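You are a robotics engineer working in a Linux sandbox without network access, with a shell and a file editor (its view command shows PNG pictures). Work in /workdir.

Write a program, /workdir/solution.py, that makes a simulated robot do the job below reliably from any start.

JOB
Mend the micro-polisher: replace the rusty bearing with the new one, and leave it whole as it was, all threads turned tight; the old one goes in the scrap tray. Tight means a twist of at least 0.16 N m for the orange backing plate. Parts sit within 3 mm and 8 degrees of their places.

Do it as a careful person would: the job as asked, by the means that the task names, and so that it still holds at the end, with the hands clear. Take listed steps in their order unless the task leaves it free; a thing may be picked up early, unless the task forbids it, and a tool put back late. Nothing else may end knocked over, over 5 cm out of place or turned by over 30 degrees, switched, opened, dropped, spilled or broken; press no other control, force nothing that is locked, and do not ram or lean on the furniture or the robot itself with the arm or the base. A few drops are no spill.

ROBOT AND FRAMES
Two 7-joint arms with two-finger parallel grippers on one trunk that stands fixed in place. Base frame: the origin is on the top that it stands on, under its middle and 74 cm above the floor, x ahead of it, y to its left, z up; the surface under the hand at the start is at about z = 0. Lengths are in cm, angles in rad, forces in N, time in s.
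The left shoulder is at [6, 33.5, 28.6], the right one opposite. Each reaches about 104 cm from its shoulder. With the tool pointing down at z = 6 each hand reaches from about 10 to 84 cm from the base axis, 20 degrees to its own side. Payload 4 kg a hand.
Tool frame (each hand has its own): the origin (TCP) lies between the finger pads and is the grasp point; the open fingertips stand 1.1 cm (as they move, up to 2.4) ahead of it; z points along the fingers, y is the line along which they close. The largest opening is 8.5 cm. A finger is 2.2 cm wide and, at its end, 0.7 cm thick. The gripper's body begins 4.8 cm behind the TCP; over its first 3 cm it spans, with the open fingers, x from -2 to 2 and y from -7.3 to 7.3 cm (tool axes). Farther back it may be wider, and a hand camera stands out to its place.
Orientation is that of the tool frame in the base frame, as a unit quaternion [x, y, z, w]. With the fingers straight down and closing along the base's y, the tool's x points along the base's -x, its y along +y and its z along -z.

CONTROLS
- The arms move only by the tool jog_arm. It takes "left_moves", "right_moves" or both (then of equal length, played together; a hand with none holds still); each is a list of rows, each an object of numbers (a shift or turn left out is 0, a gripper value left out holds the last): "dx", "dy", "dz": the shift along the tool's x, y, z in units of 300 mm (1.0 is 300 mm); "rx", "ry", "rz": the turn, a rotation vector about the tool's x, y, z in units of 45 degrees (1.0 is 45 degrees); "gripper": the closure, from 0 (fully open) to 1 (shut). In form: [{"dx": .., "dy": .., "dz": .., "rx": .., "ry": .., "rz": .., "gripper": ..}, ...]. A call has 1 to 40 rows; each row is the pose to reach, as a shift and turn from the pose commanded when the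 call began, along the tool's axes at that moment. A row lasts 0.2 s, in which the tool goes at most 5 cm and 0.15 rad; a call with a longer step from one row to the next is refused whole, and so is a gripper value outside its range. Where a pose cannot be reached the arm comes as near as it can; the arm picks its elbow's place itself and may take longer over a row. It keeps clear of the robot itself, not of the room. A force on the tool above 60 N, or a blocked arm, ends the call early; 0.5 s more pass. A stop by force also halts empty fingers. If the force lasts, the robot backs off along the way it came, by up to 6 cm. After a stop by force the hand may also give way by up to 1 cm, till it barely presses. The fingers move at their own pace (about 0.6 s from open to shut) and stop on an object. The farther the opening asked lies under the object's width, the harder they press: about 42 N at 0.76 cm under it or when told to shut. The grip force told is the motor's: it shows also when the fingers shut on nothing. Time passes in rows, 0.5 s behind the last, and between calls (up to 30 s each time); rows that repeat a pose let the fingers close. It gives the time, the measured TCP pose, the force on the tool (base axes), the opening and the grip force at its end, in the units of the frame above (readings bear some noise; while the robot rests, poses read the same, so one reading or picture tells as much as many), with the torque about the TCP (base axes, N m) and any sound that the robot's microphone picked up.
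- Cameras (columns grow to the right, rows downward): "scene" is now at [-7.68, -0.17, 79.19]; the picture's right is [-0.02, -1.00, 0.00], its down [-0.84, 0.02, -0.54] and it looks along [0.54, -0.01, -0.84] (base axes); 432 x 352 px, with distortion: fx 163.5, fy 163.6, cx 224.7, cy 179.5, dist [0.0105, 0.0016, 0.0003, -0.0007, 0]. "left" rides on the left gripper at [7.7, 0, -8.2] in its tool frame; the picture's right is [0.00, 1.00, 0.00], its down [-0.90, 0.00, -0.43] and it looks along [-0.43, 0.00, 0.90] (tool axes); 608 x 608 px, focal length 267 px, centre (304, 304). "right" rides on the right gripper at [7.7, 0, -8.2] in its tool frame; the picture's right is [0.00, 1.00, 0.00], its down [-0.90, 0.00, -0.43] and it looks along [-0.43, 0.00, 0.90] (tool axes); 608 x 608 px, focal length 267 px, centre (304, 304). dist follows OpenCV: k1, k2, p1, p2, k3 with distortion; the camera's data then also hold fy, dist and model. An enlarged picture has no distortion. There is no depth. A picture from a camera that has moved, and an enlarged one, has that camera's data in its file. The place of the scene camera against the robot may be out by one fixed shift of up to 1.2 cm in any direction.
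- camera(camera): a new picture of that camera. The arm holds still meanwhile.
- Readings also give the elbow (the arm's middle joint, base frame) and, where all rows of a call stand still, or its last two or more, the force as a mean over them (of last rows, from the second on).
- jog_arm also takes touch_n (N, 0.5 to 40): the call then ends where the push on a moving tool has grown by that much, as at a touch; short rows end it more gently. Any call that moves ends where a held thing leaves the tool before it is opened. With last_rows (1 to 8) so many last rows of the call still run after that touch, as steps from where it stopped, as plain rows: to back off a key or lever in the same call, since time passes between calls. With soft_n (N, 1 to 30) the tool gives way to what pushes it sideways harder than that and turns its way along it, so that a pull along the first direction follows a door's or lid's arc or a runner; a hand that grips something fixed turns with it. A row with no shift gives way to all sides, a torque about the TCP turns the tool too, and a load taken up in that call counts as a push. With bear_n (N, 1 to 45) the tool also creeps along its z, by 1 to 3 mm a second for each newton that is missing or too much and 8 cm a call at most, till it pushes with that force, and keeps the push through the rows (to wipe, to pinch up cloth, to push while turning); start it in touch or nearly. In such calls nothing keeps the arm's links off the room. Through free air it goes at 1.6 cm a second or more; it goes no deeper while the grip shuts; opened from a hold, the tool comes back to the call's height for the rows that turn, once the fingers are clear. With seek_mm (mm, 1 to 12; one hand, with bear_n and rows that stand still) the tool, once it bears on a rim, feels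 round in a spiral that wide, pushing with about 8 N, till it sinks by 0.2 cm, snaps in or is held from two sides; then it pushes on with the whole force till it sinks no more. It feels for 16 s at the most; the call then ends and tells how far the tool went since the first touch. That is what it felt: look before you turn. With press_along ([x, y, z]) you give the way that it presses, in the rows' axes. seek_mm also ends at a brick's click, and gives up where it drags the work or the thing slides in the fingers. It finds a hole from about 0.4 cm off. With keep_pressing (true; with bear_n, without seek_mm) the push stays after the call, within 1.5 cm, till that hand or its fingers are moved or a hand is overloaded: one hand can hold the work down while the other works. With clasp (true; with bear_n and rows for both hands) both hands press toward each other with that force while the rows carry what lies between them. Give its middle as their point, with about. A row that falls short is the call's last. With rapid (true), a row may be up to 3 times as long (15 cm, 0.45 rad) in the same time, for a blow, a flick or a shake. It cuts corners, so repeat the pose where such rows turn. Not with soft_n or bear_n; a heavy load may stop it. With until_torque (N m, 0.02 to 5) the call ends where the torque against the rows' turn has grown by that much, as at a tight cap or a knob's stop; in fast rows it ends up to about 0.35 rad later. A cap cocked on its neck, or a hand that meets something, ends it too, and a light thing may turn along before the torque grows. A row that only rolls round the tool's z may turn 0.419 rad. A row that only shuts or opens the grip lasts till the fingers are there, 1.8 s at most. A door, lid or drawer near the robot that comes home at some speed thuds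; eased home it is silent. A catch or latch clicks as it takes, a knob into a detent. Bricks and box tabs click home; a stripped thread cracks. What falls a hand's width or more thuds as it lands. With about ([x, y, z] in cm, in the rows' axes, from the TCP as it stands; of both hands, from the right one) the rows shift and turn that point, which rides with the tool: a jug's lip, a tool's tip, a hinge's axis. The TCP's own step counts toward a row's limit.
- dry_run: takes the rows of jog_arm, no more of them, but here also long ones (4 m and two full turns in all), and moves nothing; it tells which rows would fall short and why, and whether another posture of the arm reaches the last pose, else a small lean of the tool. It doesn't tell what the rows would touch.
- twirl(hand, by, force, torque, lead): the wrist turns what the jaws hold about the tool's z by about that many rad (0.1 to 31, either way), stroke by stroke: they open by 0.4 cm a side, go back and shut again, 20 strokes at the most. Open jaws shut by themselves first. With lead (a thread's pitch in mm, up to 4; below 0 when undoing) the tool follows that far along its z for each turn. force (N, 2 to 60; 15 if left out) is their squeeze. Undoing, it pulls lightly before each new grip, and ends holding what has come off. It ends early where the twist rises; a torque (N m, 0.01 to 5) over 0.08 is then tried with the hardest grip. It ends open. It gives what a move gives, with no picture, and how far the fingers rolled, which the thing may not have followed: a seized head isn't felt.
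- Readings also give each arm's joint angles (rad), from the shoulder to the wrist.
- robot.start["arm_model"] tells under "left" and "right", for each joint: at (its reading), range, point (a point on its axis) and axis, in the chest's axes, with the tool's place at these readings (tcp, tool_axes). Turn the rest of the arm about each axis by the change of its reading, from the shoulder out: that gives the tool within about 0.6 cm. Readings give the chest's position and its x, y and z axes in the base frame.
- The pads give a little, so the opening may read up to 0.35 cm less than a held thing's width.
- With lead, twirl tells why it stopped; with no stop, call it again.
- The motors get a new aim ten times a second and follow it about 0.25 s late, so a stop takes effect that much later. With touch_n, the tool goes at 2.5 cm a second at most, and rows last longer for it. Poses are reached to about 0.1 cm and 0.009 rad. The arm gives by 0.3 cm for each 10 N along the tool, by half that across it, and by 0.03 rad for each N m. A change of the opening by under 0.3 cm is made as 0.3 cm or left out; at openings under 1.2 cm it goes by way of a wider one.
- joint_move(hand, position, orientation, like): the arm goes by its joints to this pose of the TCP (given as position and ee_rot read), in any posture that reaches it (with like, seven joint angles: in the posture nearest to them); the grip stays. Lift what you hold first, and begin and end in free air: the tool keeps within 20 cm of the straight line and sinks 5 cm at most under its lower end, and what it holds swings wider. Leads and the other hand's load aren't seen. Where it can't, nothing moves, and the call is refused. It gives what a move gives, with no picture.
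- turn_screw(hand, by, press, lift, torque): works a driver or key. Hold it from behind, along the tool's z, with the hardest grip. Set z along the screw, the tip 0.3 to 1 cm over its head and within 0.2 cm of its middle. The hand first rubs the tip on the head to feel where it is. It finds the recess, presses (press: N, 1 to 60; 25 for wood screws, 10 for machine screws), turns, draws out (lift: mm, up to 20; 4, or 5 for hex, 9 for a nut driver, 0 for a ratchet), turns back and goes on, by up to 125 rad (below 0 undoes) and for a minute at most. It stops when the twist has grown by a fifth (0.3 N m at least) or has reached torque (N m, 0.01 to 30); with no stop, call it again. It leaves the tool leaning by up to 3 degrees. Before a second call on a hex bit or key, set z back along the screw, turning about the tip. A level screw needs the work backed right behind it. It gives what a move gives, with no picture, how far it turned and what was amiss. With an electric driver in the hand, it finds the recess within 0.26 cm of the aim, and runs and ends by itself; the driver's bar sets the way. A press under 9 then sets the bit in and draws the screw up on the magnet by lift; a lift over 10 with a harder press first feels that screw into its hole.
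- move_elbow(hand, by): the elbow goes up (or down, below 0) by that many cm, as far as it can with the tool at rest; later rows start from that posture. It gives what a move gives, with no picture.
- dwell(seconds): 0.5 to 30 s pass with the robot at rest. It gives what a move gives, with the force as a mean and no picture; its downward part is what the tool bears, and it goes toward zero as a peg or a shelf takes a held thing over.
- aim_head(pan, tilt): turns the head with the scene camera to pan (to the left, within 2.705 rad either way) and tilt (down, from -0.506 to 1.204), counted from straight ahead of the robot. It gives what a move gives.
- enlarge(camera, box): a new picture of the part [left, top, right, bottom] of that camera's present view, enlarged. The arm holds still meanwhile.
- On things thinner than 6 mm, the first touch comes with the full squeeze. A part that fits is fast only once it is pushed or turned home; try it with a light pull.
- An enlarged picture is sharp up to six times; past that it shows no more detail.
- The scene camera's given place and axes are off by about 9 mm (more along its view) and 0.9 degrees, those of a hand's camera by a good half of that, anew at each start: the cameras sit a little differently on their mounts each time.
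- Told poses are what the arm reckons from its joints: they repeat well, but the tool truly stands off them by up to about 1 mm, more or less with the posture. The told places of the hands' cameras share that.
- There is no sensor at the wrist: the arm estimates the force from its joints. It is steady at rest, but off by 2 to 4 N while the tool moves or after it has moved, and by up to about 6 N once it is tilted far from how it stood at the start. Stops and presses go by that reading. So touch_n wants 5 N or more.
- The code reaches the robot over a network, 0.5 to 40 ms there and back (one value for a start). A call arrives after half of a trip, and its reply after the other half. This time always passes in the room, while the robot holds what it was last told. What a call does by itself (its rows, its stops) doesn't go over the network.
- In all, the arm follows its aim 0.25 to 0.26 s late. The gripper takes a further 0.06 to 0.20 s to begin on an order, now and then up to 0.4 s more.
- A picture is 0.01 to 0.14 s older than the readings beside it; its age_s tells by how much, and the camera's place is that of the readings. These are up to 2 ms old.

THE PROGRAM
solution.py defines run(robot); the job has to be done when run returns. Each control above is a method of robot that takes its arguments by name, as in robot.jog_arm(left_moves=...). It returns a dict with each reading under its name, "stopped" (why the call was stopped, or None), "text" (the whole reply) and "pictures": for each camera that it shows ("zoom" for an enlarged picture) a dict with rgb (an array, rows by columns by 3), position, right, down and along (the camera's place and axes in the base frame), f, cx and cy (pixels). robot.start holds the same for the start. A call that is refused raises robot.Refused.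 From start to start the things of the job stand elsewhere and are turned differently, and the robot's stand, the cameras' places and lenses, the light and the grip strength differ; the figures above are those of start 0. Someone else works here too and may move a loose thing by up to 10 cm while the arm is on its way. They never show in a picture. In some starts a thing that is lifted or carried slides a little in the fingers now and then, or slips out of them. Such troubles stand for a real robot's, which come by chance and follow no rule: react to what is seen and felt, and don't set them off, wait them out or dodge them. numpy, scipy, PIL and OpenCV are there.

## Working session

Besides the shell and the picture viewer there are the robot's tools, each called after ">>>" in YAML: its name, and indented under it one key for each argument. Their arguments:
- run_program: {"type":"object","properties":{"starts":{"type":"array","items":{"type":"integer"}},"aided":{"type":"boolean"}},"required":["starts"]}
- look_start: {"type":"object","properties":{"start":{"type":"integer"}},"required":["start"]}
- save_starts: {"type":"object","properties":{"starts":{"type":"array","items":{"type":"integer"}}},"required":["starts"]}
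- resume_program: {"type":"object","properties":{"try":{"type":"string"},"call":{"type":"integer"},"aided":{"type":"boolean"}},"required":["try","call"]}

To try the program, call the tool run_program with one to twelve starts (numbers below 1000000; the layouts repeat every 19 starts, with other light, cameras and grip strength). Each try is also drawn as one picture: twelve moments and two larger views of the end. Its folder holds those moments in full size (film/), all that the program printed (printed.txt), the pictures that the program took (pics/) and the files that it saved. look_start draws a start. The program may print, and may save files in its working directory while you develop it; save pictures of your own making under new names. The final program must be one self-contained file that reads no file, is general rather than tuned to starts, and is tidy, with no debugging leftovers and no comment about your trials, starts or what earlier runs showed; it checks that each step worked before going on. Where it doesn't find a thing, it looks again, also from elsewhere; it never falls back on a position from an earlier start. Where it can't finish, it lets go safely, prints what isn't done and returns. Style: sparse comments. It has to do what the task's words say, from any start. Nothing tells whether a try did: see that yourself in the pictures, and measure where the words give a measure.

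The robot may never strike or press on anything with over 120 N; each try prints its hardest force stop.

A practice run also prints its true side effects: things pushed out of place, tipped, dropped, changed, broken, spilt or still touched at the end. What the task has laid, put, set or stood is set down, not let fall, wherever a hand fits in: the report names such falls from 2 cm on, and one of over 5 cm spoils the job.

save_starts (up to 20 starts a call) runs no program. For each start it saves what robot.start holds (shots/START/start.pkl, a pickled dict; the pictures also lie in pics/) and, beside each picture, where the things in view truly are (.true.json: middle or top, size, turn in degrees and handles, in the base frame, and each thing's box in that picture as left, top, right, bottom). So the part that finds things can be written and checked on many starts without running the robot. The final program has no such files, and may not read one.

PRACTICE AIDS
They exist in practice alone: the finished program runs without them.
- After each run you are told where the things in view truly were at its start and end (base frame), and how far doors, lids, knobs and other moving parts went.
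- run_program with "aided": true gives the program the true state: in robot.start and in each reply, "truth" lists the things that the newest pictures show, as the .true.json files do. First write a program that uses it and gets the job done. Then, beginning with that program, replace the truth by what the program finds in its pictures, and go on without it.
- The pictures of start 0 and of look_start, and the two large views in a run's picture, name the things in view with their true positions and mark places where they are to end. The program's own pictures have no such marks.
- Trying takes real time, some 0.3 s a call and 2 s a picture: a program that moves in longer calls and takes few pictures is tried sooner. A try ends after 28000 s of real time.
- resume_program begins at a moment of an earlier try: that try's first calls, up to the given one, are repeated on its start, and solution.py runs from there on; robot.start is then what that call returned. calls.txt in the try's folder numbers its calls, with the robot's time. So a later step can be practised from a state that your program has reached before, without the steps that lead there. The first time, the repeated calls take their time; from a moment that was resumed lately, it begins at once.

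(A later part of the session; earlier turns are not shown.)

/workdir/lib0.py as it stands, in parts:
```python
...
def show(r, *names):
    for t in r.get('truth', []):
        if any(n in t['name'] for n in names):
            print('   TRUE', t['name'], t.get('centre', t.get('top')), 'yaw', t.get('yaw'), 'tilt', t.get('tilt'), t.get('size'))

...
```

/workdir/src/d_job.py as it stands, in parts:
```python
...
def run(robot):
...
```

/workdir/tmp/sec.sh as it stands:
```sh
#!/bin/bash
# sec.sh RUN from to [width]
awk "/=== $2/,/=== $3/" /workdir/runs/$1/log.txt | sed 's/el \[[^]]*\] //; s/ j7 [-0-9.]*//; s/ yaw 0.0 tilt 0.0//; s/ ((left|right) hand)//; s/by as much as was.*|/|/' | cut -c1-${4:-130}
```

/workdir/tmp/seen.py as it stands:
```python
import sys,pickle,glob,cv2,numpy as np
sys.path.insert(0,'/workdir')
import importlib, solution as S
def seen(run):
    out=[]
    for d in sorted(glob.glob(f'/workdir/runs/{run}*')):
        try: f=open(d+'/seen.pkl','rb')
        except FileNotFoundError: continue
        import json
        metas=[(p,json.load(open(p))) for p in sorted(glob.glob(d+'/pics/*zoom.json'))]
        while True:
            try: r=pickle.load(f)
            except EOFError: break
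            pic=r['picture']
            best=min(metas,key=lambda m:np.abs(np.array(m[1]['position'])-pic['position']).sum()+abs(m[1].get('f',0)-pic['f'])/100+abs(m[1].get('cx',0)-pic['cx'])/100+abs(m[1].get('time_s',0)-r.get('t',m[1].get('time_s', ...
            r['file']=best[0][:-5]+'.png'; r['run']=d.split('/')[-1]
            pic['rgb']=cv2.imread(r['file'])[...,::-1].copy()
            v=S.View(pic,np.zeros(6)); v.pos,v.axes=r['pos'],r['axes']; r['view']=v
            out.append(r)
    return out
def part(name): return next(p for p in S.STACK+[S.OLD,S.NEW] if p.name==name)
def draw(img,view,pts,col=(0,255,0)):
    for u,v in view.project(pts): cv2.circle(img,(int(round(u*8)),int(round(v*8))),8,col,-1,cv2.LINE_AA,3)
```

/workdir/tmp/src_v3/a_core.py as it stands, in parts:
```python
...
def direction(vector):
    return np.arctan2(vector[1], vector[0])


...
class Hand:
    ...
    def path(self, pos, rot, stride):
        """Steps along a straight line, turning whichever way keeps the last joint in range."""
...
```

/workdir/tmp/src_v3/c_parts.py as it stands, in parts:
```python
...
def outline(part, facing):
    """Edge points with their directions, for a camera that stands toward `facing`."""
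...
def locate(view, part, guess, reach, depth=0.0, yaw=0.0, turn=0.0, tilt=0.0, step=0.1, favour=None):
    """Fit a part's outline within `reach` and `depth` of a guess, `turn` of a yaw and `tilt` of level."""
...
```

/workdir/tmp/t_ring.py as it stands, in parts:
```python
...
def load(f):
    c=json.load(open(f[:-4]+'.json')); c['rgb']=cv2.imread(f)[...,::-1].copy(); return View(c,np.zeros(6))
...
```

```bash
cd /workdir; tmp/sec.sh 026_start33 "fit the foam" "ZZZ" 150 | grep -v "^left_\|^right_" | head -120
```

```text
# === fit the foam pad
# take foam pad [ 45. -25.]
 490 r 859 grip 7.3 -> [ 46.14 -13.61  16.7 ] h0.56 F[ 0.4  1.7 -1.4] T0.20 op 7.28/0  | z7.45 F38
 491 r 859 n1 -> [ 46.15 -13.63  20.04] h0.56 F[ 1.2  1.9 -1.9] T0.14 op 7.28/0  | z7.45 F39
# route 4.000 [4.  3.7 3.4 3.1]
 492 r 861 n3 -> [ 44.89 -24.91  20.03] h0.51 F[0.4 2.6 0.2] T0.19 op 7.28/0  | z7.45 F38
 493 r 863 n4 -> [ 44.88 -25.04   7.96] h0.51 F[0.1 1.6 0.8] T0.17 op 7.28/0  | z7.45 F38
# sight 494 foam pad [ 45.07 -25.     2.  ] sc 0.47 
 495 r 864 n1 -> [ 45.03 -24.95   7.99] h0.51 F[-0.6  2.5  0.5] T0.08 op 7.28/0  | z7.45 F38
 496 r 867 n12 touch=9 -> [ 45.05 -25.04   2.29] h0.51 F[1.3 1.9 0.8] T0.13 op 7.28/0  | z7.45 F38
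 497 r 868 n1 -> [ 45.05 -25.03   2.24] h0.51 F[1.3 2.8 1.1] T0.16 op 7.28/0  | z7.45 F38
 498 r 869 grip 4.0 -> [ 45.04 -25.05   2.41] h0.51 F[0.3 2.3 4.6] T0.13 op 4.15/3  | z7.45 F38
 499 r 871 n5 -> [ 45.08 -25.04   5.25] h0.51 F[ 0.7  2.7 -1.2] T0.04 op 4.12/2  | z7.45 F39
 500 r 872 n4 -> [ 45.08 -25.01  19.99] h0.51 F[ 0.8  3.1 -1.3] T0.12 op 4.12/2  | z7.45 F38
# route 4.000 [4.  3.7 3.4 3.1]
 501 r 873 n3 -> [ 43.4  -15.24  19.98] h0.48 F[ 0.4  1.9 -0.5] T-0.01 op 4.12/2  | z7.45 F38
 502 r 874 n1 -> [ 43.21 -15.4   20.02] h0.50 F[ 1.4  2.6 -0.1] T0.07 op 4.12/2  | z7.45 F38
# mark backing plate [ 46.4  -13.68  13.2 ] sc 0.48
# held 504 foam pad [ 42.05 -15.89  17.74] yaw -61.3 tilt 22.5 sc 0.33 
# offset [1.16 0.49 2.04] true None
 505 r 875 n2 -> [ 46.41 -13.7   16.63] h0.50 F[ 0.4  1.3 -0.3] T0.02 op 4.12/2  | z7.45 F38
 506 r 877 n8 touch=5 -> [ 46.44 -13.69  15.69] h0.50 F[ 1.   2.9 -0.1] T-0.12 op 4.12/2 row 8 (right hand): TOUCH | z7.55 F5
# rests at 13.447
 507 r 881 n15 bear_=12 -> [ 46.58 -13.76  15.44] h0.50 F[ 0.   0.3 10.9] T0.01 op 3.92/8  | z7.54 F5
# pressed to 13.197
 508 r 883 grip 6.9 -> [ 46.54 -13.75  15.46] h0.50 F[ 1.   2.1 -0.1] T0.07 op 6.93/0  | z7.54 F5
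 509 r 883 n1 -> [ 46.23 -13.64  18.1 ] h0.50 F[ 0.6  1.5 -0.2] T-0.03 op 6.93/0  | z7.54 F5
 510 r 884 n1 -> [ 46.35 -13.63  18.73] h0.50 F[ 0.5  2.  -0.4] T-0.05 op 6.93/0  | z7.54 F5
# inspect 511 foam pad [ 46.53 -13.73  15.2 ] yaw -61.3 tilt 0.0 sc 0.36 
 512 r 886 grip 2.2 -> [ 46.37 -13.64  18.61] h0.50 F[ 0.1  2.  -0.4] T0.00 op 2.23/0  | z7.54 F5
 513 r 888 n7 touch=5 -> [ 46.43 -13.67  17.59] h0.50 F[0.4 2.4 1. ] T0.07 op 2.23/0 row 7 (right hand): TOUCH | z7.55 F2
# touches 15.156
 514 r 891 n12 bear_=30 -> [ 46.52 -13.62  17.55] h0.50 F[-4.3 -0.1 28.6] T0.04 op 2.29/2  | z7.57 F2
# pressed 15.116
 515 r 892 n5 -> [ 46.49 -13.64  17.59] h0.50 F[2.5 3.5 2.7] T0.11 op 2.20/0  | z7.55 F2
 516 r 894 grip 6.9 -> [ 46.45 -13.66  17.51] h0.50 F[ 0.3  2.5 -0.6] T0.09 op 6.96/0  | z7.55 F2
 517 r 894 n1 -> [ 46.34 -13.78  18.68] h0.50 F[ 1.   2.7 -0.2] T0.14 op 6.96/0  | z7.55 F2
# inspect 518 foam pad [ 46.66 -13.72  15.2 ] yaw -61.3 tilt 0.0 sc 0.38 
 519 l 896 n3 -> [41.82 -6.18  7.55] h2.02 F[-1.   0.6  1.8] T0.18 op 2.41/0 
 520 l 897 n5 -> [41.79 -6.22  7.41] h2.01 F[-4.6  5.2 19. ] T0.13 op 2.49/2 
 521 l 899 n5 -> [41.74 -6.4   7.08] h2.01 F[-5.   2.8 27.5] T0.09 op 3.60/15 
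 522 l 901 n5 -> [41.77 -6.23  7.25] h2.00 F[-5.6  6.  38.6] T0.01 op 2.75/20 
 523 l 902 n5 -> [41.76 -6.23  7.25] h2.00 F[-4.8  4.3 39.7] T0.03 op 2.75/20 
 524 r 903 n1 -> [ 46.32 -13.75  20.01] h0.50 F[ 0.4  2.  -0.6] T0.10 op 6.96/0  | z7.25 F40
 525 r 904 n1 -> [ 46.38 -13.63  18.62] h0.50 F[ 1.5  1.5 -0.2] T0.07 op 6.96/0  | z7.25 F40
# inspect 526 foam pad [ 46.59 -13.74  15.2 ] yaw -61.3 tilt 0.0 sc 0.32 
 527 r 905 n1 -> [ 46.42 -13.72  21.26] h0.50 F[ 0.1  2.1 -0.9] T0.14 op 6.96/0  | z7.25 F39
# inspect 528 foam pad [ 46.59 -13.8   15.2 ] yaw -61.3 tilt 0.0 sc 0.44 
 529 r 906 grip 6.9 -> [ 46.43 -13.69  21.18] h0.50 F[ 0.5  1.9 -0.4] T0.17 op 6.96/0  | z7.25 F40
 530 r 907 n2 -> [ 46.4  -13.64  16.87] h0.51 F[ 0.9  2.3 -0.9] T0.16 op 6.96/0  | z7.25 F40
 531 r 908 n3 touch=9 -> [ 46.36 -13.66  15.54] h0.51 F[-0.1  2.9  0.2] T0.12 op 6.96/0  | z7.25 F39
 532 r 908 n1 -> [ 46.36 -13.67  15.44] h0.51 F[0.  3.2 0.4] T0.11 op 6.96/0  | z7.25 F40
 533 r 910 grip 2.5 -> [ 46.4  -13.69  15.78] h0.51 F[-1.1  2.2  5.1] T0.02 op 2.99/12  | z7.25 F39
 534 l 911 n3 -> [41.77 -6.24  7.25] h2.00 F[-4.8  4.2 39.5] T0.02 op 2.75/20 
 535 r 914 n12 -> [ 46.37 -13.68  18.46] h0.51 F[ 1.2  2.1 -1.1] T0.14 op 2.93/13  | z7.25 F40
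 536 r 914 n1 -> [ 46.41 -13.67  20.  ] h0.51 F[ 1.3  2.3 -1.4] T0.06 op 2.93/13  | z7.25 F39
# route 4.000 [4.  3.7 3.4 3.1]
 537 r 916 n3 -> [ 44.99 -25.09  20.03] h0.51 F[0.8 4.2 0. ] T-0.01 op 2.93/13  | z7.25 F40
 538 r 917 n4 -> [ 44.95 -24.95   5.71] h0.51 F[0.9 4.  0. ] T0.08 op 2.93/13  | z7.25 F40
 539 r 919 n6 touch=9 -> [ 45.01 -24.93   3.24] h0.51 F[ 0.7  2.  -0.2] T0.13 op 2.93/14  | z7.25 F39
 540 r 921 n10 touch=5 -> [ 45.03 -24.99   2.63] h0.51 F[ 0.5  2.9 -0.1] T0.10 op 2.93/13 row 8 (right hand): TOUCH | z7.17 F2
 541 r 923 grip 6.9 -> [ 45.04 -24.98   2.63] h0.51 F[ 0.5  1.7 -0.5] T0.07 op 6.87/0  | z7.50 F6
 542 r 923 n1 -> [ 45.   -24.96   5.8 ] h0.51 F[-0.3  1.5 -0.4] T0.07 op 6.87/0  | z7.50 F6
# take foam pad [ 45. -25.]
 543 r 924 grip 7.3 -> [ 45.01 -24.95   5.81] h0.51 F[-1.4  1.5 -0.7] T0.13 op 7.28/0  | z7.50 F6
 544 r 926 n4 -> [ 45.01 -24.87  20.  ] h0.51 F[ 0.6  2.  -1.7] T0.15 op 7.28/0  | z7.50 F6
 545 r 927 n4 -> [ 45.04 -25.04   7.98] h0.51 F[0.6 2.2 1.2] T0.09 op 7.28/0  | z7.50 F6
# sight 546 foam pad [ 45.21 -24.92   2.  ] sc 0.43 
 547 r 928 n1 -> [ 45.2  -24.97   7.96] h0.52 F[-0.5  2.7  0. ] T0.17 op 7.28/0  | z7.50 F6
 548 r 931 n12 touch=9 -> [ 45.19 -24.9    2.31] h0.52 F[1.2 3.3 0.6] T0.19 op 7.28/0  | z7.50 F6
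 549 r 932 n1 -> [ 45.2  -24.9    2.31] h0.52 F[1.4 3.3 0.5] T0.18 op 7.28/0  | z7.50 F6
 550 r 933 grip 4.0 -> [ 45.2  -24.9    2.37] h0.52 F[0. 2. 2.] T0.17 op 4.12/3  | z7.50 F6
 551 r 935 n5 -> [ 45.18 -24.89   5.27] h0.52 F[ 0.6  3.  -0.8] T0.01 op 4.12/2  | z7.50 F6
 552 r 936 n4 -> [ 45.23 -24.87  20.05] h0.52 F[1.3 3.  0.6] T0.08 op 4.12/2  | z7.50 F6
# route 4.000 [4.  3.7 3.4 3.1]
 553 r 937 n3 -> [ 43.3  -15.26  19.97] h0.50 F[ 0.1  0.9 -0.6] T0.15 op 4.12/2  | z7.50 F5
# mark backing plate [ 46.44 -13.55  13.2 ] sc 0.49
# held 555 foam pad [ 42.8  -15.57  18.22] yaw -61.3 tilt 25.2 sc 0.31 
# offset [0.5  0.31 1.51] true None
 556 r 939 n2 -> [ 46.44 -13.6   16.61] h0.50 F[-0.6  2.2 -1.4] T-0.03 op 4.12/2  | z7.50 F6
 557 r 941 n8 touch=5 -> [ 46.45 -13.59  15.7 ] h0.50 F[1.2 2.  0.7] T0.07 op 4.12/2 row 7 (right hand): TOUCH | z7.55 F2
# rests at 13.457
 558 r 945 n15 bear_=12 -> [ 46.56 -13.54  15.2 ] h0.50 F[-0.8  1.3 11. ] T0.03 op 5.13/6  | z7.55 F1
# pressed to 12.957
 559 r 947 grip 6.9 -> [ 46.59 -13.57  15.45] h0.50 F[ 1.3  2.3 -0.1] T0.12 op 6.87/0  | z7.54 F1
 560 r 948 n1 -> [ 46.37 -13.6   18.3 ] h0.50 F[0.7 2.3 0.2] T0.05 op 6.87/0  | z7.54 F1
 561 r 948 n1 -> [ 46.42 -13.5   18.6 ] h0.50 F[ 0.4  2.3 -1.2] T0.03 op 6.87/0  | z7.54 F1
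# inspect 562 foam pad [ 46.62 -13.52  15.2 ] yaw -61.3 tilt 0.0 sc 0.36 
 563 r 949 n1 -> [ 46.51 -13.54  18.81] h0.50 F[-0.6  2.  -0.5] T0.14 op 6.87/0  | z7.54 F1
 564 r 951 grip 2.2 -> [ 46.44 -13.56  18.79] h0.50 F[ 0.1  2.4 -0.8] T0.20 op 2.15/0  | z7.54 F1
 565 r 953 n7 touch=5 -> [ 46.46 -13.57  17.58] h0.50 F[-0.2  1.8  1.3] T0.14 op 2.15/0 row 7 (right hand): TOUCH | z7.54 F1
# touches 15.146
 566 r 956 n12 bear_=30 -> [ 46.53 -13.48  17.56] h0.50 F[-5.4 -1.4 30.6] T0.12 op 2.29/3  | z7.59 F1
# pressed 15.126
 567 r 957 n5 -> [ 46.48 -13.53  17.59] h0.50 F[2.  2.2 2.9] T0.16 op 2.20/0  | z7.56 F1
 568 r 959 grip 6.9 -> [ 46.41 -13.57  17.51] h0.50 F[-0.3  2.4 -1. ] T0.11 op 6.93/0  | z7.56 F1
 569 r 959 n1 -> [ 46.36 -13.59  18.62] h0.50 F[ 0.5  2.2 -0.1] T0.06 op 6.93/0  | z7.56 F1
# inspect 570 foam pad [ 46.63 -13.43  15.2 ] yaw -61.3 tilt 0.0 sc 0.36 
 571 l 961 n3 -> [41.82 -6.23  7.56] h2.00 F[-2.2 -0.8  0.9] T0.28 op 2.41/0 
 572 l 962 n5 -> [41.85 -6.3   7.38] h2.00 F[-5.3  4.  16.7] T0.23 op 2.49/2 
 573 l 964 n5 -> [41.78 -6.31  7.22] h1.99 F[-5.4  4.1 29.3] T0.26 op 2.84/16 
 574 l 966 n5 -> [41.78 -6.3   7.2 ] h1.99 F[-5.1  5.  36.7] T0.35 op 2.84/16 
 575 l 967 n5 -> [41.77 -6.29  7.2 ] h1.99 F[-4.4  4.1 39.5] T0.11 op 2.84/21 
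 576 r 968 n1 -> [ 46.41 -13.58  19.98] h0.50 F[ 0.   0.9 -0.9] T0.06 op 6.93/0  | z7.20 F40
 577 r 969 n1 -> [ 46.42 -13.63  18.62] h0.50 F[0.1 3.3 0.4] T0.06 op 6.93/0  | z7.20 F39
# inspect 578 foam pad [ 46.63 -13.49  15.2 ] yaw -61.3 tilt 0.0 sc 0.33 
 579 r 970 n1 -> [ 46.41 -13.57  21.29] h0.50 F[ 1.   2.9 -1. ] T0.04 op 6.93/0  | z7.20 F40
# inspect 580 foam pad [ 46.69 -13.53  15.2 ] yaw -61.3 tilt 0.0 sc 0.41 
 581 r 971 grip 6.9 -> [ 46.39 -13.59  21.21] h0.50 F[ 0.6  2.8 -0.8] T0.06 op 6.93/0  | z7.20 F40
 582 r 972 n2 -> [ 46.47 -13.49  16.9 ] h0.50 F[ 1.2  2.3 -0.1] T0.05 op 6.93/0  | z7.20 F40
 583 r 973 n3 touch=9 -> [ 46.41 -13.56  15.56] h0.50 F[0.3 1.6 0. ] T0.18 op 6.93/0  | z7.20 F40
 584 r 973 n1 -> [ 46.43 -13.57  15.5 ] h0.50 F[-0.1  1.7  0. ] T0.18 op 6.93/0  | z7.20 F39
 585 r 975 grip 2.5 -> [ 46.45 -13.53  15.75] h0.50 F[-0.9  1.3  6.5] T0.10 op 2.99/12  | z7.20 F39
 586 l 976 n3 -> [41.78 -6.3   7.2 ] h1.99 F[-4.3  3.8 39.4] T0.18 op 2.84/21 
 587 r 979 n12 -> [ 46.37 -13.54  18.48] h0.50 F[ 0.7  1.6 -1.1] T0.04 op 2.87/14  | z7.20 F40
 588 r 979 n1 -> [ 46.44 -13.53  20.05] h0.50 F[ 0.6  3.3 -0.5] T0.04 op 2.87/13  | z7.20 F40
# route 4.000 [4.  3.7 3.4 3.1]
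 589 r 981 n3 -> [ 44.98 -25.    20.08] h0.50 F[ 0.4  2.1 -0.8] T0.04 op 2.87/14  | z7.20 F40
 590 r 982 n4 -> [ 44.93 -24.95   5.78] h0.50 F[-0.4  1.8  0.7] T-0.01 op 2.87/14  | z7.20 F40
 591 r 984 n6 touch=9 -> [ 44.99 -25.05   3.19] h0.50 F[0.4 3.1 0.8] T0.16 op 2.87/14  | z7.20 F39
```

View /workdir/runs/026_start33/film.png

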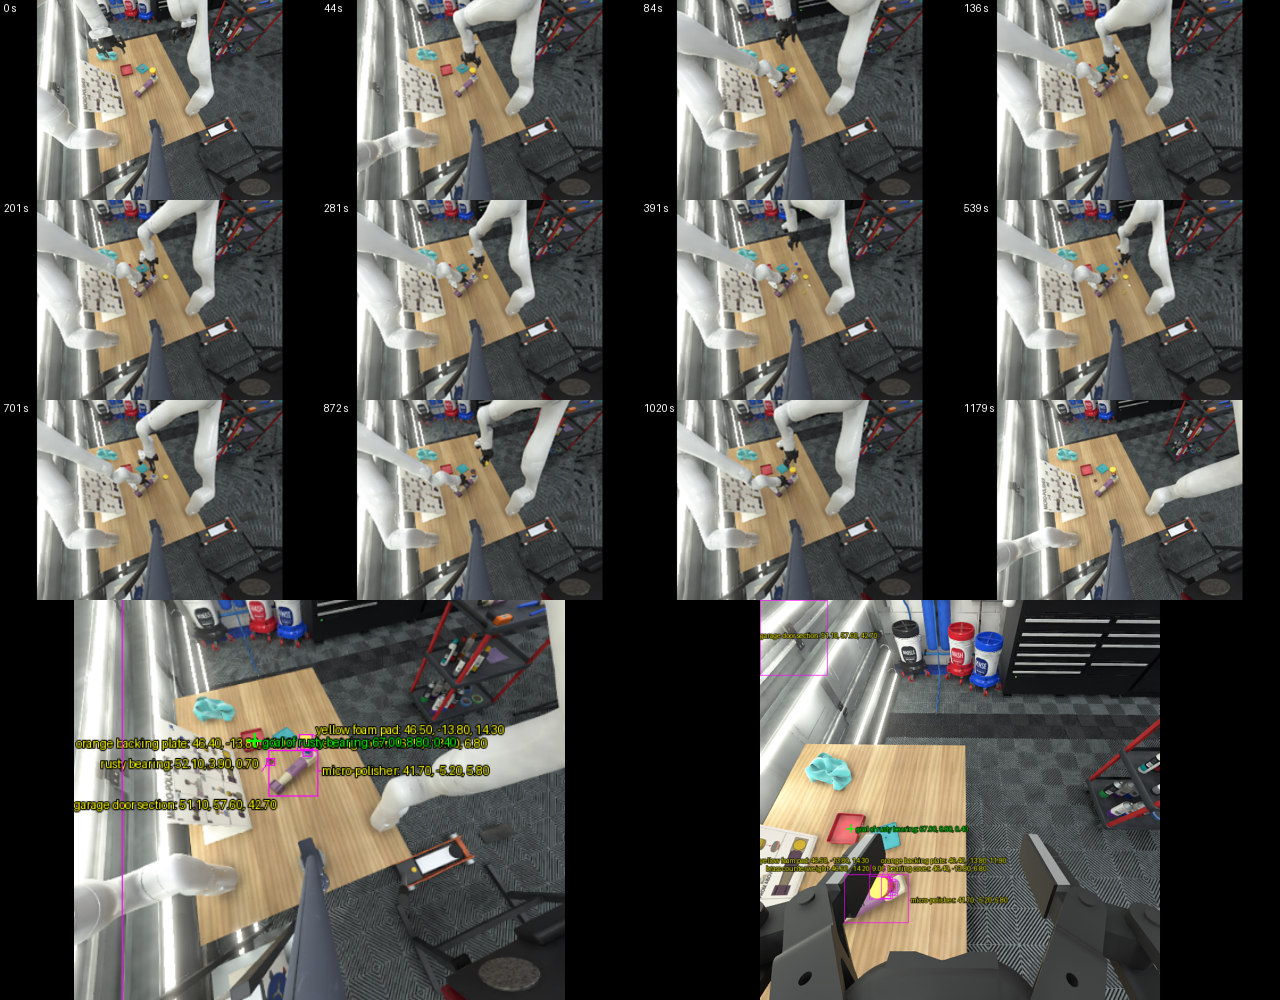

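```bash
cd /workdir && tmp/sec.sh 026_start33 "fit the foam" "ZZZ" 135 | grep -v "^left_\|^right_\|# route\|# offset" | tail -n +118 | grep "^#\|grip\|TROUBLE\|Trouble" | cut -c1-110 | head -70; for s in 37 29 24; do echo == $s; tmp/sec.sh 026_start$s "fit the backing" "ZZZ" 135 | grep "^# \(mark\|inspect\|sight\|rests\|pressed\)"; done
```

```text
 595 r 988 grip 7.3 -> [ 45.02 -25.03   5.87] h0.50 F[ 0.   2.9 -0.1] T-0.01 op 7.28/0  | z7.50 F4
# sight 598 foam pad [ 45.2  -24.95   2.  ] sc 0.41 
 602 r 997 grip 4.0 -> [ 45.22 -24.91   2.49] h0.52 F[-0.4  2.   2.6] T0.12 op 4.15/3  | z7.51 F4
# mark backing plate [ 46.46 -13.7   13.2 ] sc 0.49
# held 607 foam pad [ 42.55 -15.8   18.18] yaw -61.3 tilt 16.9 sc 0.30 
# rests at 13.447
# pressed to 13.207
 613 r 1013 grip 6.9 -> [ 46.61 -13.59  15.46] h0.50 F[0.6 2.5 1.3] T0.10 op 6.93/0  | z7.54 F0
# inspect 616 foam pad [ 46.23 -13.8   15.2 ] yaw -61.3 tilt 0.0 sc 0.26 
# inspect 618 foam pad [ 46.33 -13.8   15.2 ] yaw -61.3 tilt 0.0 sc 0.30 
# take foam pad [ 46.46 -13.7 ]
# inspect 626 foam pad [ 46.31 -13.81  15.2 ] yaw -61.3 tilt 0.0 sc 0.25 
# inspect 628 foam pad [ 46.28 -13.84  15.2 ] yaw -61.3 tilt 0.0 sc 0.30 
 629 r 1028 grip 7.3 -> [ 46.43 -13.66  21.23] h0.50 F[ 0.6  3.  -0.5] T-0.01 op 7.31/0  | z7.21 F39
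# search 631 foam pad [ 42.49 -15.32   2.  ] sc 0.28 
# search 631 foam pad [ 42.83 -16.57   2.  ] sc 0.24 
# search 633 foam pad [ 49.46 -16.31   2.  ] sc 0.27 
# search 633 foam pad [ 50.38 -15.52   2.  ] sc 0.23 
# search 635 foam pad [ 50.79 -13.91   2.  ] sc 0.46 
# search 635 foam pad [ 49.28 -13.64   2.  ] sc 0.38 
# search 637 foam pad [ 46.56 -13.59   2.  ] sc 0.13 
# search 637 foam pad [ 47.81 -12.69   2.  ] sc 0.11 
# search 639 foam pad [ 44.3  -14.98   2.  ] sc 0.35 
# search 639 foam pad [60.78 -5.44  2.  ] sc 0.22 
# search 641 foam pad [ 45.77 -15.04   2.  ] sc 0.11 
# search 641 foam pad [44.18 -9.26  2.  ] sc 0.22 
# search 644 foam pad [60.87 20.98  2.  ] sc 0.23 
# search 644 foam pad [57.43 20.7   2.  ] sc 0.19 
# search 647 foam pad [31.74 -1.96  2.  ] sc 0.17 
# search 647 foam pad [37.23 -7.5   2.  ] sc 0.17 
# search 649 foam pad [ 42.05 -41.52   2.  ] sc 0.50 
# search 649 foam pad [ 32.41 -41.38   2.  ] sc 0.50 
# search 651 foam pad [ 63.08 -10.65   2.  ] sc 0.18 
# search 651 foam pad [67.45 -9.26  2.  ] sc 0.18 
 653 r 1076 grip 8.5 -> [ 64.27 -22.06  37.59] h0.26 F[0.  1.8 0.3] T0.17 op 8.53/0  | z7.21 F39
 657 l 1086 grip 8.5 -> [41.5  -6.01 38.02] h1.99 F[-1.7  0.7  1. ] T0.26 op 8.53/0 
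# take foam pad [ 46.46 -13.7 ]
 659 r 1096 grip 7.3 -> [ 48.1  -34.98  57.91] h-0.00 F[ 2.  -1.2 -0.3] T0.15 op 7.31/0 
# search 662 foam pad [ 42.47 -13.53   2.  ] sc 0.28 
# search 662 foam pad [ 41.96 -15.08   2.  ] sc 0.21 
# search 664 foam pad [ 49.17 -17.3    2.  ] sc 0.27 
# search 664 foam pad [ 47.92 -17.84   2.  ] sc 0.26 
# search 666 foam pad [ 48.8  -14.16   2.  ] sc 0.37 
# search 666 foam pad [ 50.02 -14.77   2.  ] sc 0.28 
# search 668 foam pad [ 45.55 -14.32   2.  ] sc 0.12 
# search 668 foam pad [ 47.03 -13.76   2.  ] sc 0.09 
# search 670 foam pad [ 44.27 -15.03   2.  ] sc 0.36 
# search 670 foam pad [60.95 -5.41  2.  ] sc 0.22 
# search 672 foam pad [ 46.15 -17.66   2.  ] sc 0.43 
# search 672 foam pad [ 46.52 -15.78   2.  ] sc 0.35 
# search 674 foam pad [64.9  -3.09  2.  ] sc 0.22 
# search 674 foam pad [ 51.46 -11.08   2.  ] sc 0.20 
# search 676 foam pad [41.23 -5.36  2.  ] sc 0.17 
# search 676 foam pad [39.8  -0.51  2.  ] sc 0.14 
# search 678 foam pad [ 35.69 -44.     2.  ] sc 0.48 
# search 678 foam pad [ 31.33 -39.74   2.  ] sc 0.43 
# search 680 foam pad [ 63.17 -10.4    2.  ] sc 0.18 
# search 680 foam pad [ 58.36 -12.18   2.  ] sc 0.16 
 682 r 1138 grip 8.5 -> [ 64.32 -21.98  37.71] h0.79 F[-0.8  2.  -1.1] T-0.04 op 8.53/0 
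# take foam pad [ 46.46 -13.7 ]
 684 l 1142 grip 7.3 -> [48.01 35.   58.  ] h0.01 F[-1.  -1.4 -1.2] T0.38 op 7.31/0 
# search 687 foam pad [ 42.57 -14.57   2.  ] sc 0.27 
# search 687 foam pad [ 42.15 -12.68   2.  ] sc 0.21 
# search 689 foam pad [ 46.26 -17.3    2.  ] sc 0.28 
# search 689 foam pad [ 44.96 -17.37   2.  ] sc 0.27 
# search 691 foam pad [ 48.12 -13.68   2.  ] sc 0.16 
# search 691 foam pad [ 49.3 -16.5   2. ] sc 0.11 
# search 693 foam pad [ 43.95 -15.8    2.  ] sc 0.36 
# search 693 foam pad [ 45.45 -15.21   2.  ] sc 0.25 
# search 695 foam pad [ 47.06 -15.91   2.  ] sc 0.36 
== 37
# sight 460 backing plate [36.92 14.1   2.6 ] sc 0.75 
# mark spindle [26.56 11.38 11.6 ] sc 0.60
# rests at 11.128
# mark backing plate [26.54 11.35 13.2 ] sc 0.73
# inspect 537 backing plate [26.54 11.35 13.22] yaw -65.8 tilt 0.0 sc 0.73 
# sight 542 foam pad [35.98  4.06  2.  ] sc 0.64 
# mark backing plate [26.55 11.32 13.2 ] sc 0.71
# rests at 13.427
# pressed to 13.127
# inspect 559 foam pad [26.44 11.26 15.2 ] yaw -65.8 tilt 0.0 sc 0.43 
# pressed 15.096
# inspect 567 foam pad [26.54 11.31 15.2 ] yaw -65.8 tilt 0.0 sc 0.51 
== 29
# sight 419 backing plate [19.02 -1.11  2.6 ] sc 0.74 
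# mark spindle [25.53  8.34 11.6 ] sc 0.66
# rests at 11.088
# mark backing plate [25.54  8.3  13.2 ] sc 0.70
# inspect 489 backing plate [25.54  8.3  13.2 ] yaw -112.0 tilt 0.0 sc 0.70 
# sight 495 foam pad [ 9.95 14.02  2.  ] sc 0.61 
# mark backing plate [25.54  8.25 13.2 ] sc 0.69
# rests at 13.307
# pressed to 13.217
# inspect 512 foam pad [25.4   8.29 15.2 ] yaw -112.0 tilt 0.0 sc 0.39 
# pressed 15.116
# inspect 520 foam pad [25.54  8.25 15.2 ] yaw -112.0 tilt 0.0 sc 0.49 
== 24
# sight 404 backing plate [ 51.09 -18.96   2.6 ] sc 0.68 
# mark spindle [48.78 -7.65 11.6 ] sc 0.50
# rests at 11.078
# mark backing plate [48.85 -7.82 13.2 ] sc 0.67
# inspect 483 backing plate [48.85 -7.81 13.2 ] yaw -9.0 tilt 0.0 sc 0.69 
# sight 488 foam pad [49.03  3.98  2.  ] sc 0.64 
# mark backing plate [48.89 -7.83 13.2 ] sc 0.71
# rests at 13.487
# pressed to 13.157
# inspect 503 foam pad [48.85 -7.89 15.2 ] yaw -9.0 tilt 0.0 sc 0.40 
# pressed 15.166
# inspect 511 foam pad [48.86 -7.8  15.2 ] yaw -9.0 tilt 0.0 sc 0.52 
# sight 538 rusty bearing [52.06 10.89  1.4 ] sc 0.50 
# sight 553 rusty bearing [67.88  9.1   1.8 ] sc 0.53 
```

```bash
cd /workdir && ls runs/026_start33/pics | grep png | tail -52 | tr '\n' ' '; for r in 33 37 29 24; do echo == $r; grep -h "=== fit\|rests at\|pressed\|touches\|^# sought\|# mark" runs/026_start$r/log.txt | awk '/=== fit/{f=1} f' | sed 's/=== fit the/\n>/; s/# //; s/yaw 0.0 tilt 0.0 //; s/mark spindle//; s/ *11.6 \]/]/; s/sc //' | tr '\n' '|' | sed 's/|>/\n>/g; s/||/|/g' | cut -c1-250 | grep -v "foam\|backing"; done
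```

```text
455_zoom.png 463_zoom.png 464_zoom.png 541_zoom.png 546_zoom.png 556_zoom.png 557_zoom.png 564_zoom.png 571_zoom.png 579_zoom.png 581_zoom.png 600_zoom.png 608_zoom.png 609_zoom.png 616_zoom.png 624_zoom.png 633_zoom.png 635_zoom.png 653_zoom.png 661_zoom.png 662_zoom.png 671_zoom.png 673_zoom.png 682_zoom.png 684_zoom.png 687_zoom.png 689_zoom.png 691_zoom.png 693_zoom.png 695_zoom.png 697_zoom.png 700_zoom.png 703_zoom.png 705_zoom.png 707_zoom.png 719_zoom.png 721_zoom.png 723_zoom.png 725_zoom.png 727_zoom.png 729_zoom.png 731_zoom.png 733_zoom.png 735_zoom.png 738_zoom.png 745_zoom.png 747_zoom.png 749_zoom.png 751_zoom.png 753_zoom.png 755_zoom.png 757_zoom.png == 33

> new bearing| [ 46.39 -13.55] 0.69|rests at 10.357|pressed to 5.387| [ 46.27 -13.54] 0.70|touches 6.960|pressed 6.980| [ 46.16 -13.55] 0.70|
> bearing cover| [ 46.24 -13.63] 0.68|rests at 6.057|pressed to 5.987| [ 46.21 -13.57] 0.73|
> dust seal| [ 46.13 -13.57] 0.74|rests at 11.323|sought {'bear_n': 24} [ 0.06 -0.04  9.64]|pressed to 7.333| [ 46.23 -13.58] 0.75|touches 8.400|pressed 8.360| [ 46.25 -13.57] 0.75|
> counterweight| [ 46.32 -13.62] 0.78|rests at 8.420|pressed to 8.410| [ 46.25 -13.56] 0.75|
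> spacer| [ 46.27 -13.63] 0.72|rests at 9.506|pressed to 9.506| [ 46.3  -13.57] 0.64|
== 37

> new bearing| [26.75 11.46] 0.54|rests at 10.367|pressed to 5.377| [26.61 11.39] 0.57|touches 6.970|pressed 6.970| [26.62 11.37] 0.55|
> bearing cover| [26.62 11.36] 0.53|rests at 6.027|pressed to 6.017| [26.6  11.37] 0.55|
> dust seal| [26.6  11.36] 0.58|rests at 11.343|sought {'bear_n': 24} [0.03 0.03 9.58]|pressed to 7.333| [26.61 11.41] 0.59|touches 8.390|pressed 8.360| [26.63 11.4] 0.59|
> counterweight| [26.63 11.39] 0.62|rests at 8.390|pressed to 8.390| [26.62 11.38] 0.58|
> spacer| [26.6  11.39] 0.64|rests at 9.566|pressed to 9.556| [26.61 11.4] 0.56|
== 29

> new bearing| [25.59  8.31] 0.53|rests at 11.160|pressed to 4.990| [25.57  8.26] 0.61|touches 8.180|pressed 6.980| [25.57  8.28] 0.59|
> bearing cover| [25.55  8.24] 0.51|rests at 6.047|pressed to 6.047| [25.57  8.28] 0.57|
> dust seal| [25.57  8.28] 0.59|rests at 11.373|sought {'bear_n': 24} [ 0.01  0.09 10.1 ]|pressed to 7.313| [25.62  8.28] 0.62|touches 8.400|pressed 8.330| [25.58  8.29] 0.65|
> counterweight| [25.66  8.29] 0.59|rests at 8.380|pressed to 8.370| [25.59  8.24] 0.62|
> spacer| [25.57  8.23] 0.63|rests at 9.506|pressed to 9.496| [25.59  8.28] 0.49|
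== 24

> new bearing| [48.78 -7.55] 0.63|rests at 10.337|pressed to 5.207| [48.79 -7.65] 0.58|touches 11.290|pressed 8.110|pressed 6.970| [48.82 -7.65] 0.70|
> bearing cover| [48.75 -7.67] 0.58|rests at 6.077|pressed to 6.047| [48.8  -7.64] 0.70|
> dust seal| [48.8  -7.64] 0.60|rests at 11.233|pressed to 7.353| [48.83 -7.66] 0.74|touches 8.410|pressed 8.350| [48.82 -7.67] 0.73|
> counterweight| [48.8  -7.64] 0.69|rests at 8.360|pressed to 8.360| [48.83 -7.65] 0.70|
> spacer| [48.8  -7.67] 0.68|rests at 10.136|pressed to 9.496| [48.83 -7.59] 0.53|
```

```bash
cd /workdir && cat > tmp/show.py <<'E'
import sys; sys.path.insert(0,'tmp')
from seen import *
# show.py out.png cols size run:tag:part[:idx,idx] ...
ims=[]
for spec in sys.argv[4:]:
    run,tag,pn,*idx=spec.split(':')
    rs=[r for r in seen(run) if r['run']==run and r['tag']==tag and pn in r['part']]
    if idx: rs=[rs[int(i)] for i in idx[0].split(',')]
    for r in rs:
        v=r['view']; p=part(r['part']); img=v.rgb[...,::-1].copy(); pos=r['seen'][0]
        draw(img,v,pos+S.outline(p,S.direction(v.pos-pos))[:,:3])
        img=cv2.resize(img,(int(sys.argv[3]),)*2,interpolation=cv2.INTER_AREA)
        cv2.putText(img,'%s %s %d %.2f'%(run[4:],tag,r['call'],r['seen'][3]),(4,16),0,.5,(0,0,255),1); ims.append(img)
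c=int(sys.argv[2])
while len(ims)%c: ims.append(ims[0]*0)
cv2.imwrite(sys.argv[1],np.vstack([np.hstack(ims[i:i+c]) for i in range(0,len(ims),c)]))
E
python tmp/show.py tmp/v.png 3 480 026_start33:inspect:foam:0,3,5,10 026_start37:inspect:foam:1,3
```

```text
(no output)
```

View /workdir/tmp/v.png

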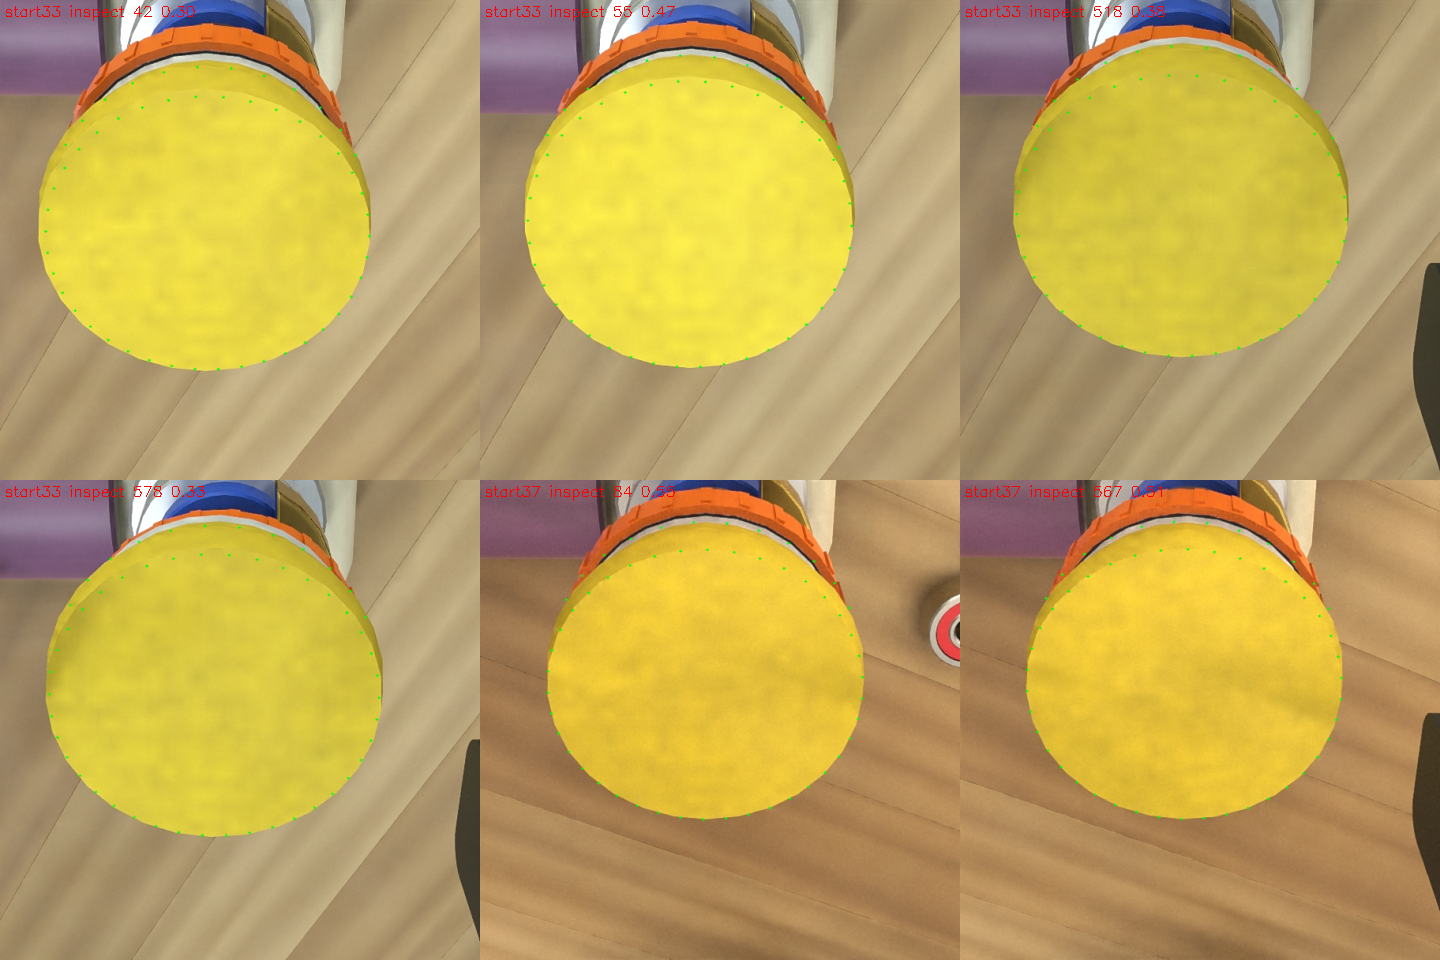

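```bash
cd /workdir && cat > tmp/t_pad.py <<'E'
import sys,json; sys.path.insert(0,'tmp')
from seen import *
np.set_printoptions(precision=2,suppress=True)
for run in sys.argv[1:]:
    for r in seen(run):
        if r['run']!=run or r['tag'] not in('inspect','sight') or 'foam' not in r['part']: continue
        v=r['view']; g=r['seen'][0]
        a=S.locate(v,S.PAD,g,0.5,depth=1.0,step=0.05)
        b=S.locate(v,S.PAD,g,0.5,depth=1.0,step=0.07,tilt=0.1)
        m=json.load(open(r['file'][:-4]+'.json'))
        print(run[4:],r['tag'][:3],r['call'],g,'%.2f'%r['seen'][3],'| free',a.pos,'%.2f'%a.score,'| tilt',b.pos,'%.0f %.2f'%(np.degrees(b.tilt),b.score),'cam z %.2f'%v.pos[2],'age',m.get('age_s'), r['true'] and r['true'][0])
E
python tmp/t_pad.py 026_start33 026_start37 026_start24 025_start3; grep -B3 "^# inspect 42 " runs/026_start33/log.txt | cut -c1-130; grep "calibrated" runs/026_start*/log.txt | cut -c1-260
```

```text
start33 ins 42 [ 45.97 -13.43  15.2 ] 0.30 | free [ 46.14 -13.29  15.45] 0.57 | tilt [ 46.4  -13.16  15.46] 9 0.54 cam z 26.46 age 0.126 None
start33 ins 44 [ 46.03 -13.44  15.2 ] 0.39 | free [ 46.17 -13.33  15.45] 0.63 | tilt [ 46.37 -13.24  15.48] 7 0.61 cam z 29.02 age 0.141 None
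start33 ins 53 [ 46.05 -13.48  15.2 ] 0.31 | free [ 46.19 -13.36  15.4 ] 0.54 | tilt [ 46.49 -13.21  15.46] 9 0.53 cam z 26.40 age 0.116 None
start33 ins 55 [ 46.08 -13.44  15.2 ] 0.47 | free [ 46.18 -13.38  15.34] 0.64 | tilt [ 46.39 -13.28  15.39] 8 0.62 cam z 28.93 age 0.131 None
start33 sig 494 [ 45.07 -25.     2.  ] 0.47 | free [ 45.18 -24.9    2.2 ] 0.65 | tilt [ 45.14 -24.92   2.1 ] 1 0.67 cam z 15.67 age 0.123 None
start33 ins 511 [ 46.53 -13.73  15.2 ] 0.36 | free [ 46.69 -13.63  15.39] 0.51 | tilt [ 46.93 -13.51  15.39] 9 0.52 cam z 26.44 age 0.115 None
start33 ins 518 [ 46.66 -13.72  15.2 ] 0.38 | free [ 46.75 -13.65  15.34] 0.51 | tilt [ 47.01 -13.54  15.39] 8 0.51 cam z 26.34 age 0.116 None
start33 ins 526 [ 46.59 -13.74  15.2 ] 0.32 | free [ 46.75 -13.65  15.4 ] 0.51 | tilt [ 46.99 -13.53  15.39] 9 0.50 cam z 26.33 age 0.116 None
start33 ins 528 [ 46.59 -13.8   15.2 ] 0.44 | free [ 46.7  -13.71  15.39] 0.59 | tilt [ 46.91 -13.61  15.46] 6 0.61 cam z 28.96 age 0.14 None
start33 sig 546 [ 45.21 -24.92   2.  ] 0.43 | free [ 45.33 -24.81   2.25] 0.63 | tilt [ 45.31 -24.82   2.19] 1 0.64 cam z 15.67 age 0.138 None
start33 ins 562 [ 46.62 -13.52  15.2 ] 0.36 | free [ 46.75 -13.42  15.39] 0.50 | tilt [ 47.02 -13.3   15.39] 9 0.50 cam z 26.28 age 0.111 None
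start33 ins 570 [ 46.63 -13.43  15.2 ] 0.36 | free [ 46.73 -13.41  15.34] 0.49 | tilt [ 46.99 -13.28  15.39] 8 0.49 cam z 26.35 age 0.119 None
start33 ins 578 [ 46.63 -13.49  15.2 ] 0.33 | free [ 46.77 -13.42  15.39] 0.49 | tilt [ 47.01 -13.3   15.39] 9 0.50 cam z 26.37 age 0.112 None
start33 ins 580 [ 46.69 -13.53  15.2 ] 0.41 | free [ 46.81 -13.44  15.4 ] 0.54 | tilt [ 47.04 -13.33  15.54] 6 0.55 cam z 29.04 age 0.113 None
start33 sig 598 [ 45.2  -24.95   2.  ] 0.41 | free [ 45.37 -24.82   2.3 ] 0.64 | tilt [ 45.34 -24.84   2.19] 1 0.65 cam z 15.66 age 0.11 None
start33 ins 616 [ 46.23 -13.8   15.2 ] 0.26 | free [ 46.49 -13.61  15.56] 0.54 | tilt [ 46.76 -13.49  15.55] 9 0.51 cam z 26.42 age 0.112 None
start33 ins 618 [ 46.33 -13.8   15.2 ] 0.30 | free [ 46.49 -13.64  15.56] 0.57 | tilt [ 46.72 -13.54  15.62] 8 0.59 cam z 28.83 age 0.118 None
start33 ins 626 [ 46.31 -13.81  15.2 ] 0.25 | free [ 46.53 -13.61  15.56] 0.54 | tilt [ 46.8  -13.49  15.55] 9 0.48 cam z 26.31 age 0.127 None
start33 ins 628 [ 46.28 -13.84  15.2 ] 0.30 | free [ 46.52 -13.66  15.59] 0.60 | tilt [ 46.47 -13.69  15.48] 1 0.59 cam z 28.97 age 0.119 None
start37 ins 77 [26.95 11.57 15.2 ] 0.53 | free [26.93 11.57 15.15] 0.55 | tilt [27.23 11.7  15.2 ] 9 0.54 cam z 26.92 age 0.042 None
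start37 ins 84 [26.96 11.56 15.2 ] 0.55 | free [26.96 11.56 15.2 ] 0.55 | tilt [27.23 11.67 15.27] 6 0.53 cam z 26.90 age 0.02 None
start37 sig 542 [35.98  4.06  2.  ] 0.64 | free [35.95  4.05  1.95] 0.64 | tilt [35.91  4.03  1.86] 1 0.64 cam z 16.17 age 0.022 None
start37 ins 559 [26.44 11.26 15.2 ] 0.43 | free [26.51 11.27 15.28] 0.53 | tilt [26.78 11.38 15.39] 6 0.53 cam z 26.91 age 0.037 None
start37 ins 567 [26.54 11.31 15.2 ] 0.51 | free [26.51 11.31 15.15] 0.54 | tilt [26.83 11.44 15.27] 8 0.51 cam z 26.93 age 0.036 None
start24 ins 42 [48.73 -7.36 15.2 ] 0.52 | free [48.73 -7.36 15.2 ] 0.53 | tilt [48.95 -7.05 15.29] 9 0.52 cam z 26.67 age 0.031 None
start24 ins 50 [48.73 -7.37 15.2 ] 0.53 | free [48.73 -7.37 15.2 ] 0.53 | tilt [48.95 -7.06 15.29] 9 0.51 cam z 26.62 age 0.042 None
start24 sig 488 [49.03  3.98  2.  ] 0.64 | free [49.03  3.98  2.  ] 0.64 | tilt [49.    3.95  1.93] 1 0.64 cam z 15.90 age 0.017 None
start24 ins 503 [48.85 -7.89 15.2 ] 0.40 | free [48.88 -7.83 15.31] 0.53 | tilt [49.13 -7.48 15.39] 10 0.49 cam z 26.64 age 0.032 None
start24 ins 511 [48.86 -7.8  15.2 ] 0.52 | free [48.87 -7.81 15.2 ] 0.52 | tilt [49.07 -7.48 15.27] 9 0.49 cam z 26.46 age 0.029 None
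start3 ins 75 [38.15  9.19 15.2 ] 0.53 | free [38.12  9.17 15.15] 0.54 | tilt [38.11  9.17 15.13] 0 0.54 cam z 26.59 age 0.036 [38.1  9.1 14.2]
start3 ins 81 [38.18  9.21 15.2 ] 0.50 | free [38.14  9.2  15.14] 0.54 | tilt [38.47  9.36 15.2 ] 9 0.52 cam z 26.56 age 0.042 [38.1  9.1 14.2]
start3 sig 504 [27.08 -1.94  2.  ] 0.62 | free [27.05 -1.95  1.94] 0.63 | tilt [27.02 -1.96  1.86] 1 0.64 cam z 15.86 age 0.018 [27. -2.  1.]
start3 ins 519 [37.79  8.62 15.2 ] 0.50 | free [37.83  8.64 15.26] 0.53 | tilt [38.08  8.75 15.29] 7 0.52 cam z 26.59 age 0.043 [37.8  8.6 14.3]
start3 ins 527 [37.91  8.65 15.2 ] 0.47 | free [37.88  8.64 15.14] 0.52 | tilt [38.2   8.78 15.2 ] 9 0.52 cam z 26.69 age 0.021 [37.8  8.6 14.2]
  40 r 85 n5 -> [ 46.11 -13.46  19.94] h0.51 j7 0.05 el [ 22 -26  67] F[0.5 1.  0.2] T0.04 op 8.53/0  | z7.46 F16
  41 r 86 n1 -> [ 46.04 -13.4   18.74] h0.51 j7 0.04 el [ 23 -26  67] F[-0.1  1.   1. ] T-0.03 op 8.53/0  | z7.46 F17
# mark foam pad [ 45.93 -13.35  15.2 ] yaw 0.0 tilt 0.0 sc 0.29
# inspect 42 foam pad [ 45.97 -13.43  15.2 ] yaw -61.3 tilt 0.0 sc 0.30 
runs/026_start24/log.txt:# calibrated right [-0.27 -0.41  0.01] [-0.17 -0.08  0.05] [48.72 -7.35] [ 0.16  0.01 -0.57 -0.08  0.09 -0.18 -0.31 -0.61  0.56  0.77 -0.68 -1.03  0.01 -0.38 -0.18  0.12]
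runs/026_start24/log.txt:# calibrated left [ 0.34  0.26 -0.18] [ 0.23 -0.08  0.28] [48.91 -7.87] [-0.06  0.2   0.15  0.12 -0.22 -0.39  0.05  0.15  0.19  0.01  0.84  0.65 -0.45  0.5  -0.17  0.6 ]
runs/026_start29/log.txt:# calibrated right [-0.49 -0.03  0.43] [-0.14  0.2  -0.54] [25.5   8.45] [-0.03 -0.2  -0.63 -0.3   0.69  0.74 -0.08 -0.64 -0.11  0.35 -1.22 -0.07  1.08 -0.3   0.43 -1.19]
runs/026_start29/log.txt:# calibrated left [-0.22 -0.24 -0.41] [-0.62  0.39 -0.25] [25.49  8.41] [-0.4  -0.56 -0.03  0.22  0.56  0.31 -0.29  0.06  0.09 -0.09 -0.55 -0.61 -1.03 -1.34  0.84 -0.54]
runs/026_start33/log.txt:# calibrated right [0.42 0.09 0.49] [ 0.05  0.   -0.68] [ 46.1  -13.44] [-0.37  0.14 -1.5   1.33  1.24  0.16 -1.59 -1.    2.23 -0.61  1.06  0.22  1.22  0.1   0.01 -1.48]
runs/026_start37/log.txt:# calibrated right [0.23 0.33 0.02] [ 0.07 -0.06 -0.15] [26.98 11.58] [ 0.01 -0.09  0.17 -0.06  0.08  0.26  0.22  0.13 -0.42 -0.17  0.57  0.81  0.06  0.15 -0.12 -0.33]
runs/026_start37/log.txt:# calibrated left [ 0.3  -0.04 -0.75] [ 0.22  0.46 -0.51] [26.92 11.56] [-0.74  0.31 -0.09 -0.15  1.4   0.19  0.04 -0.28 -0.56 -0.09  0.75 -0.11 -1.88  0.49  0.99 -1.1 ]
```

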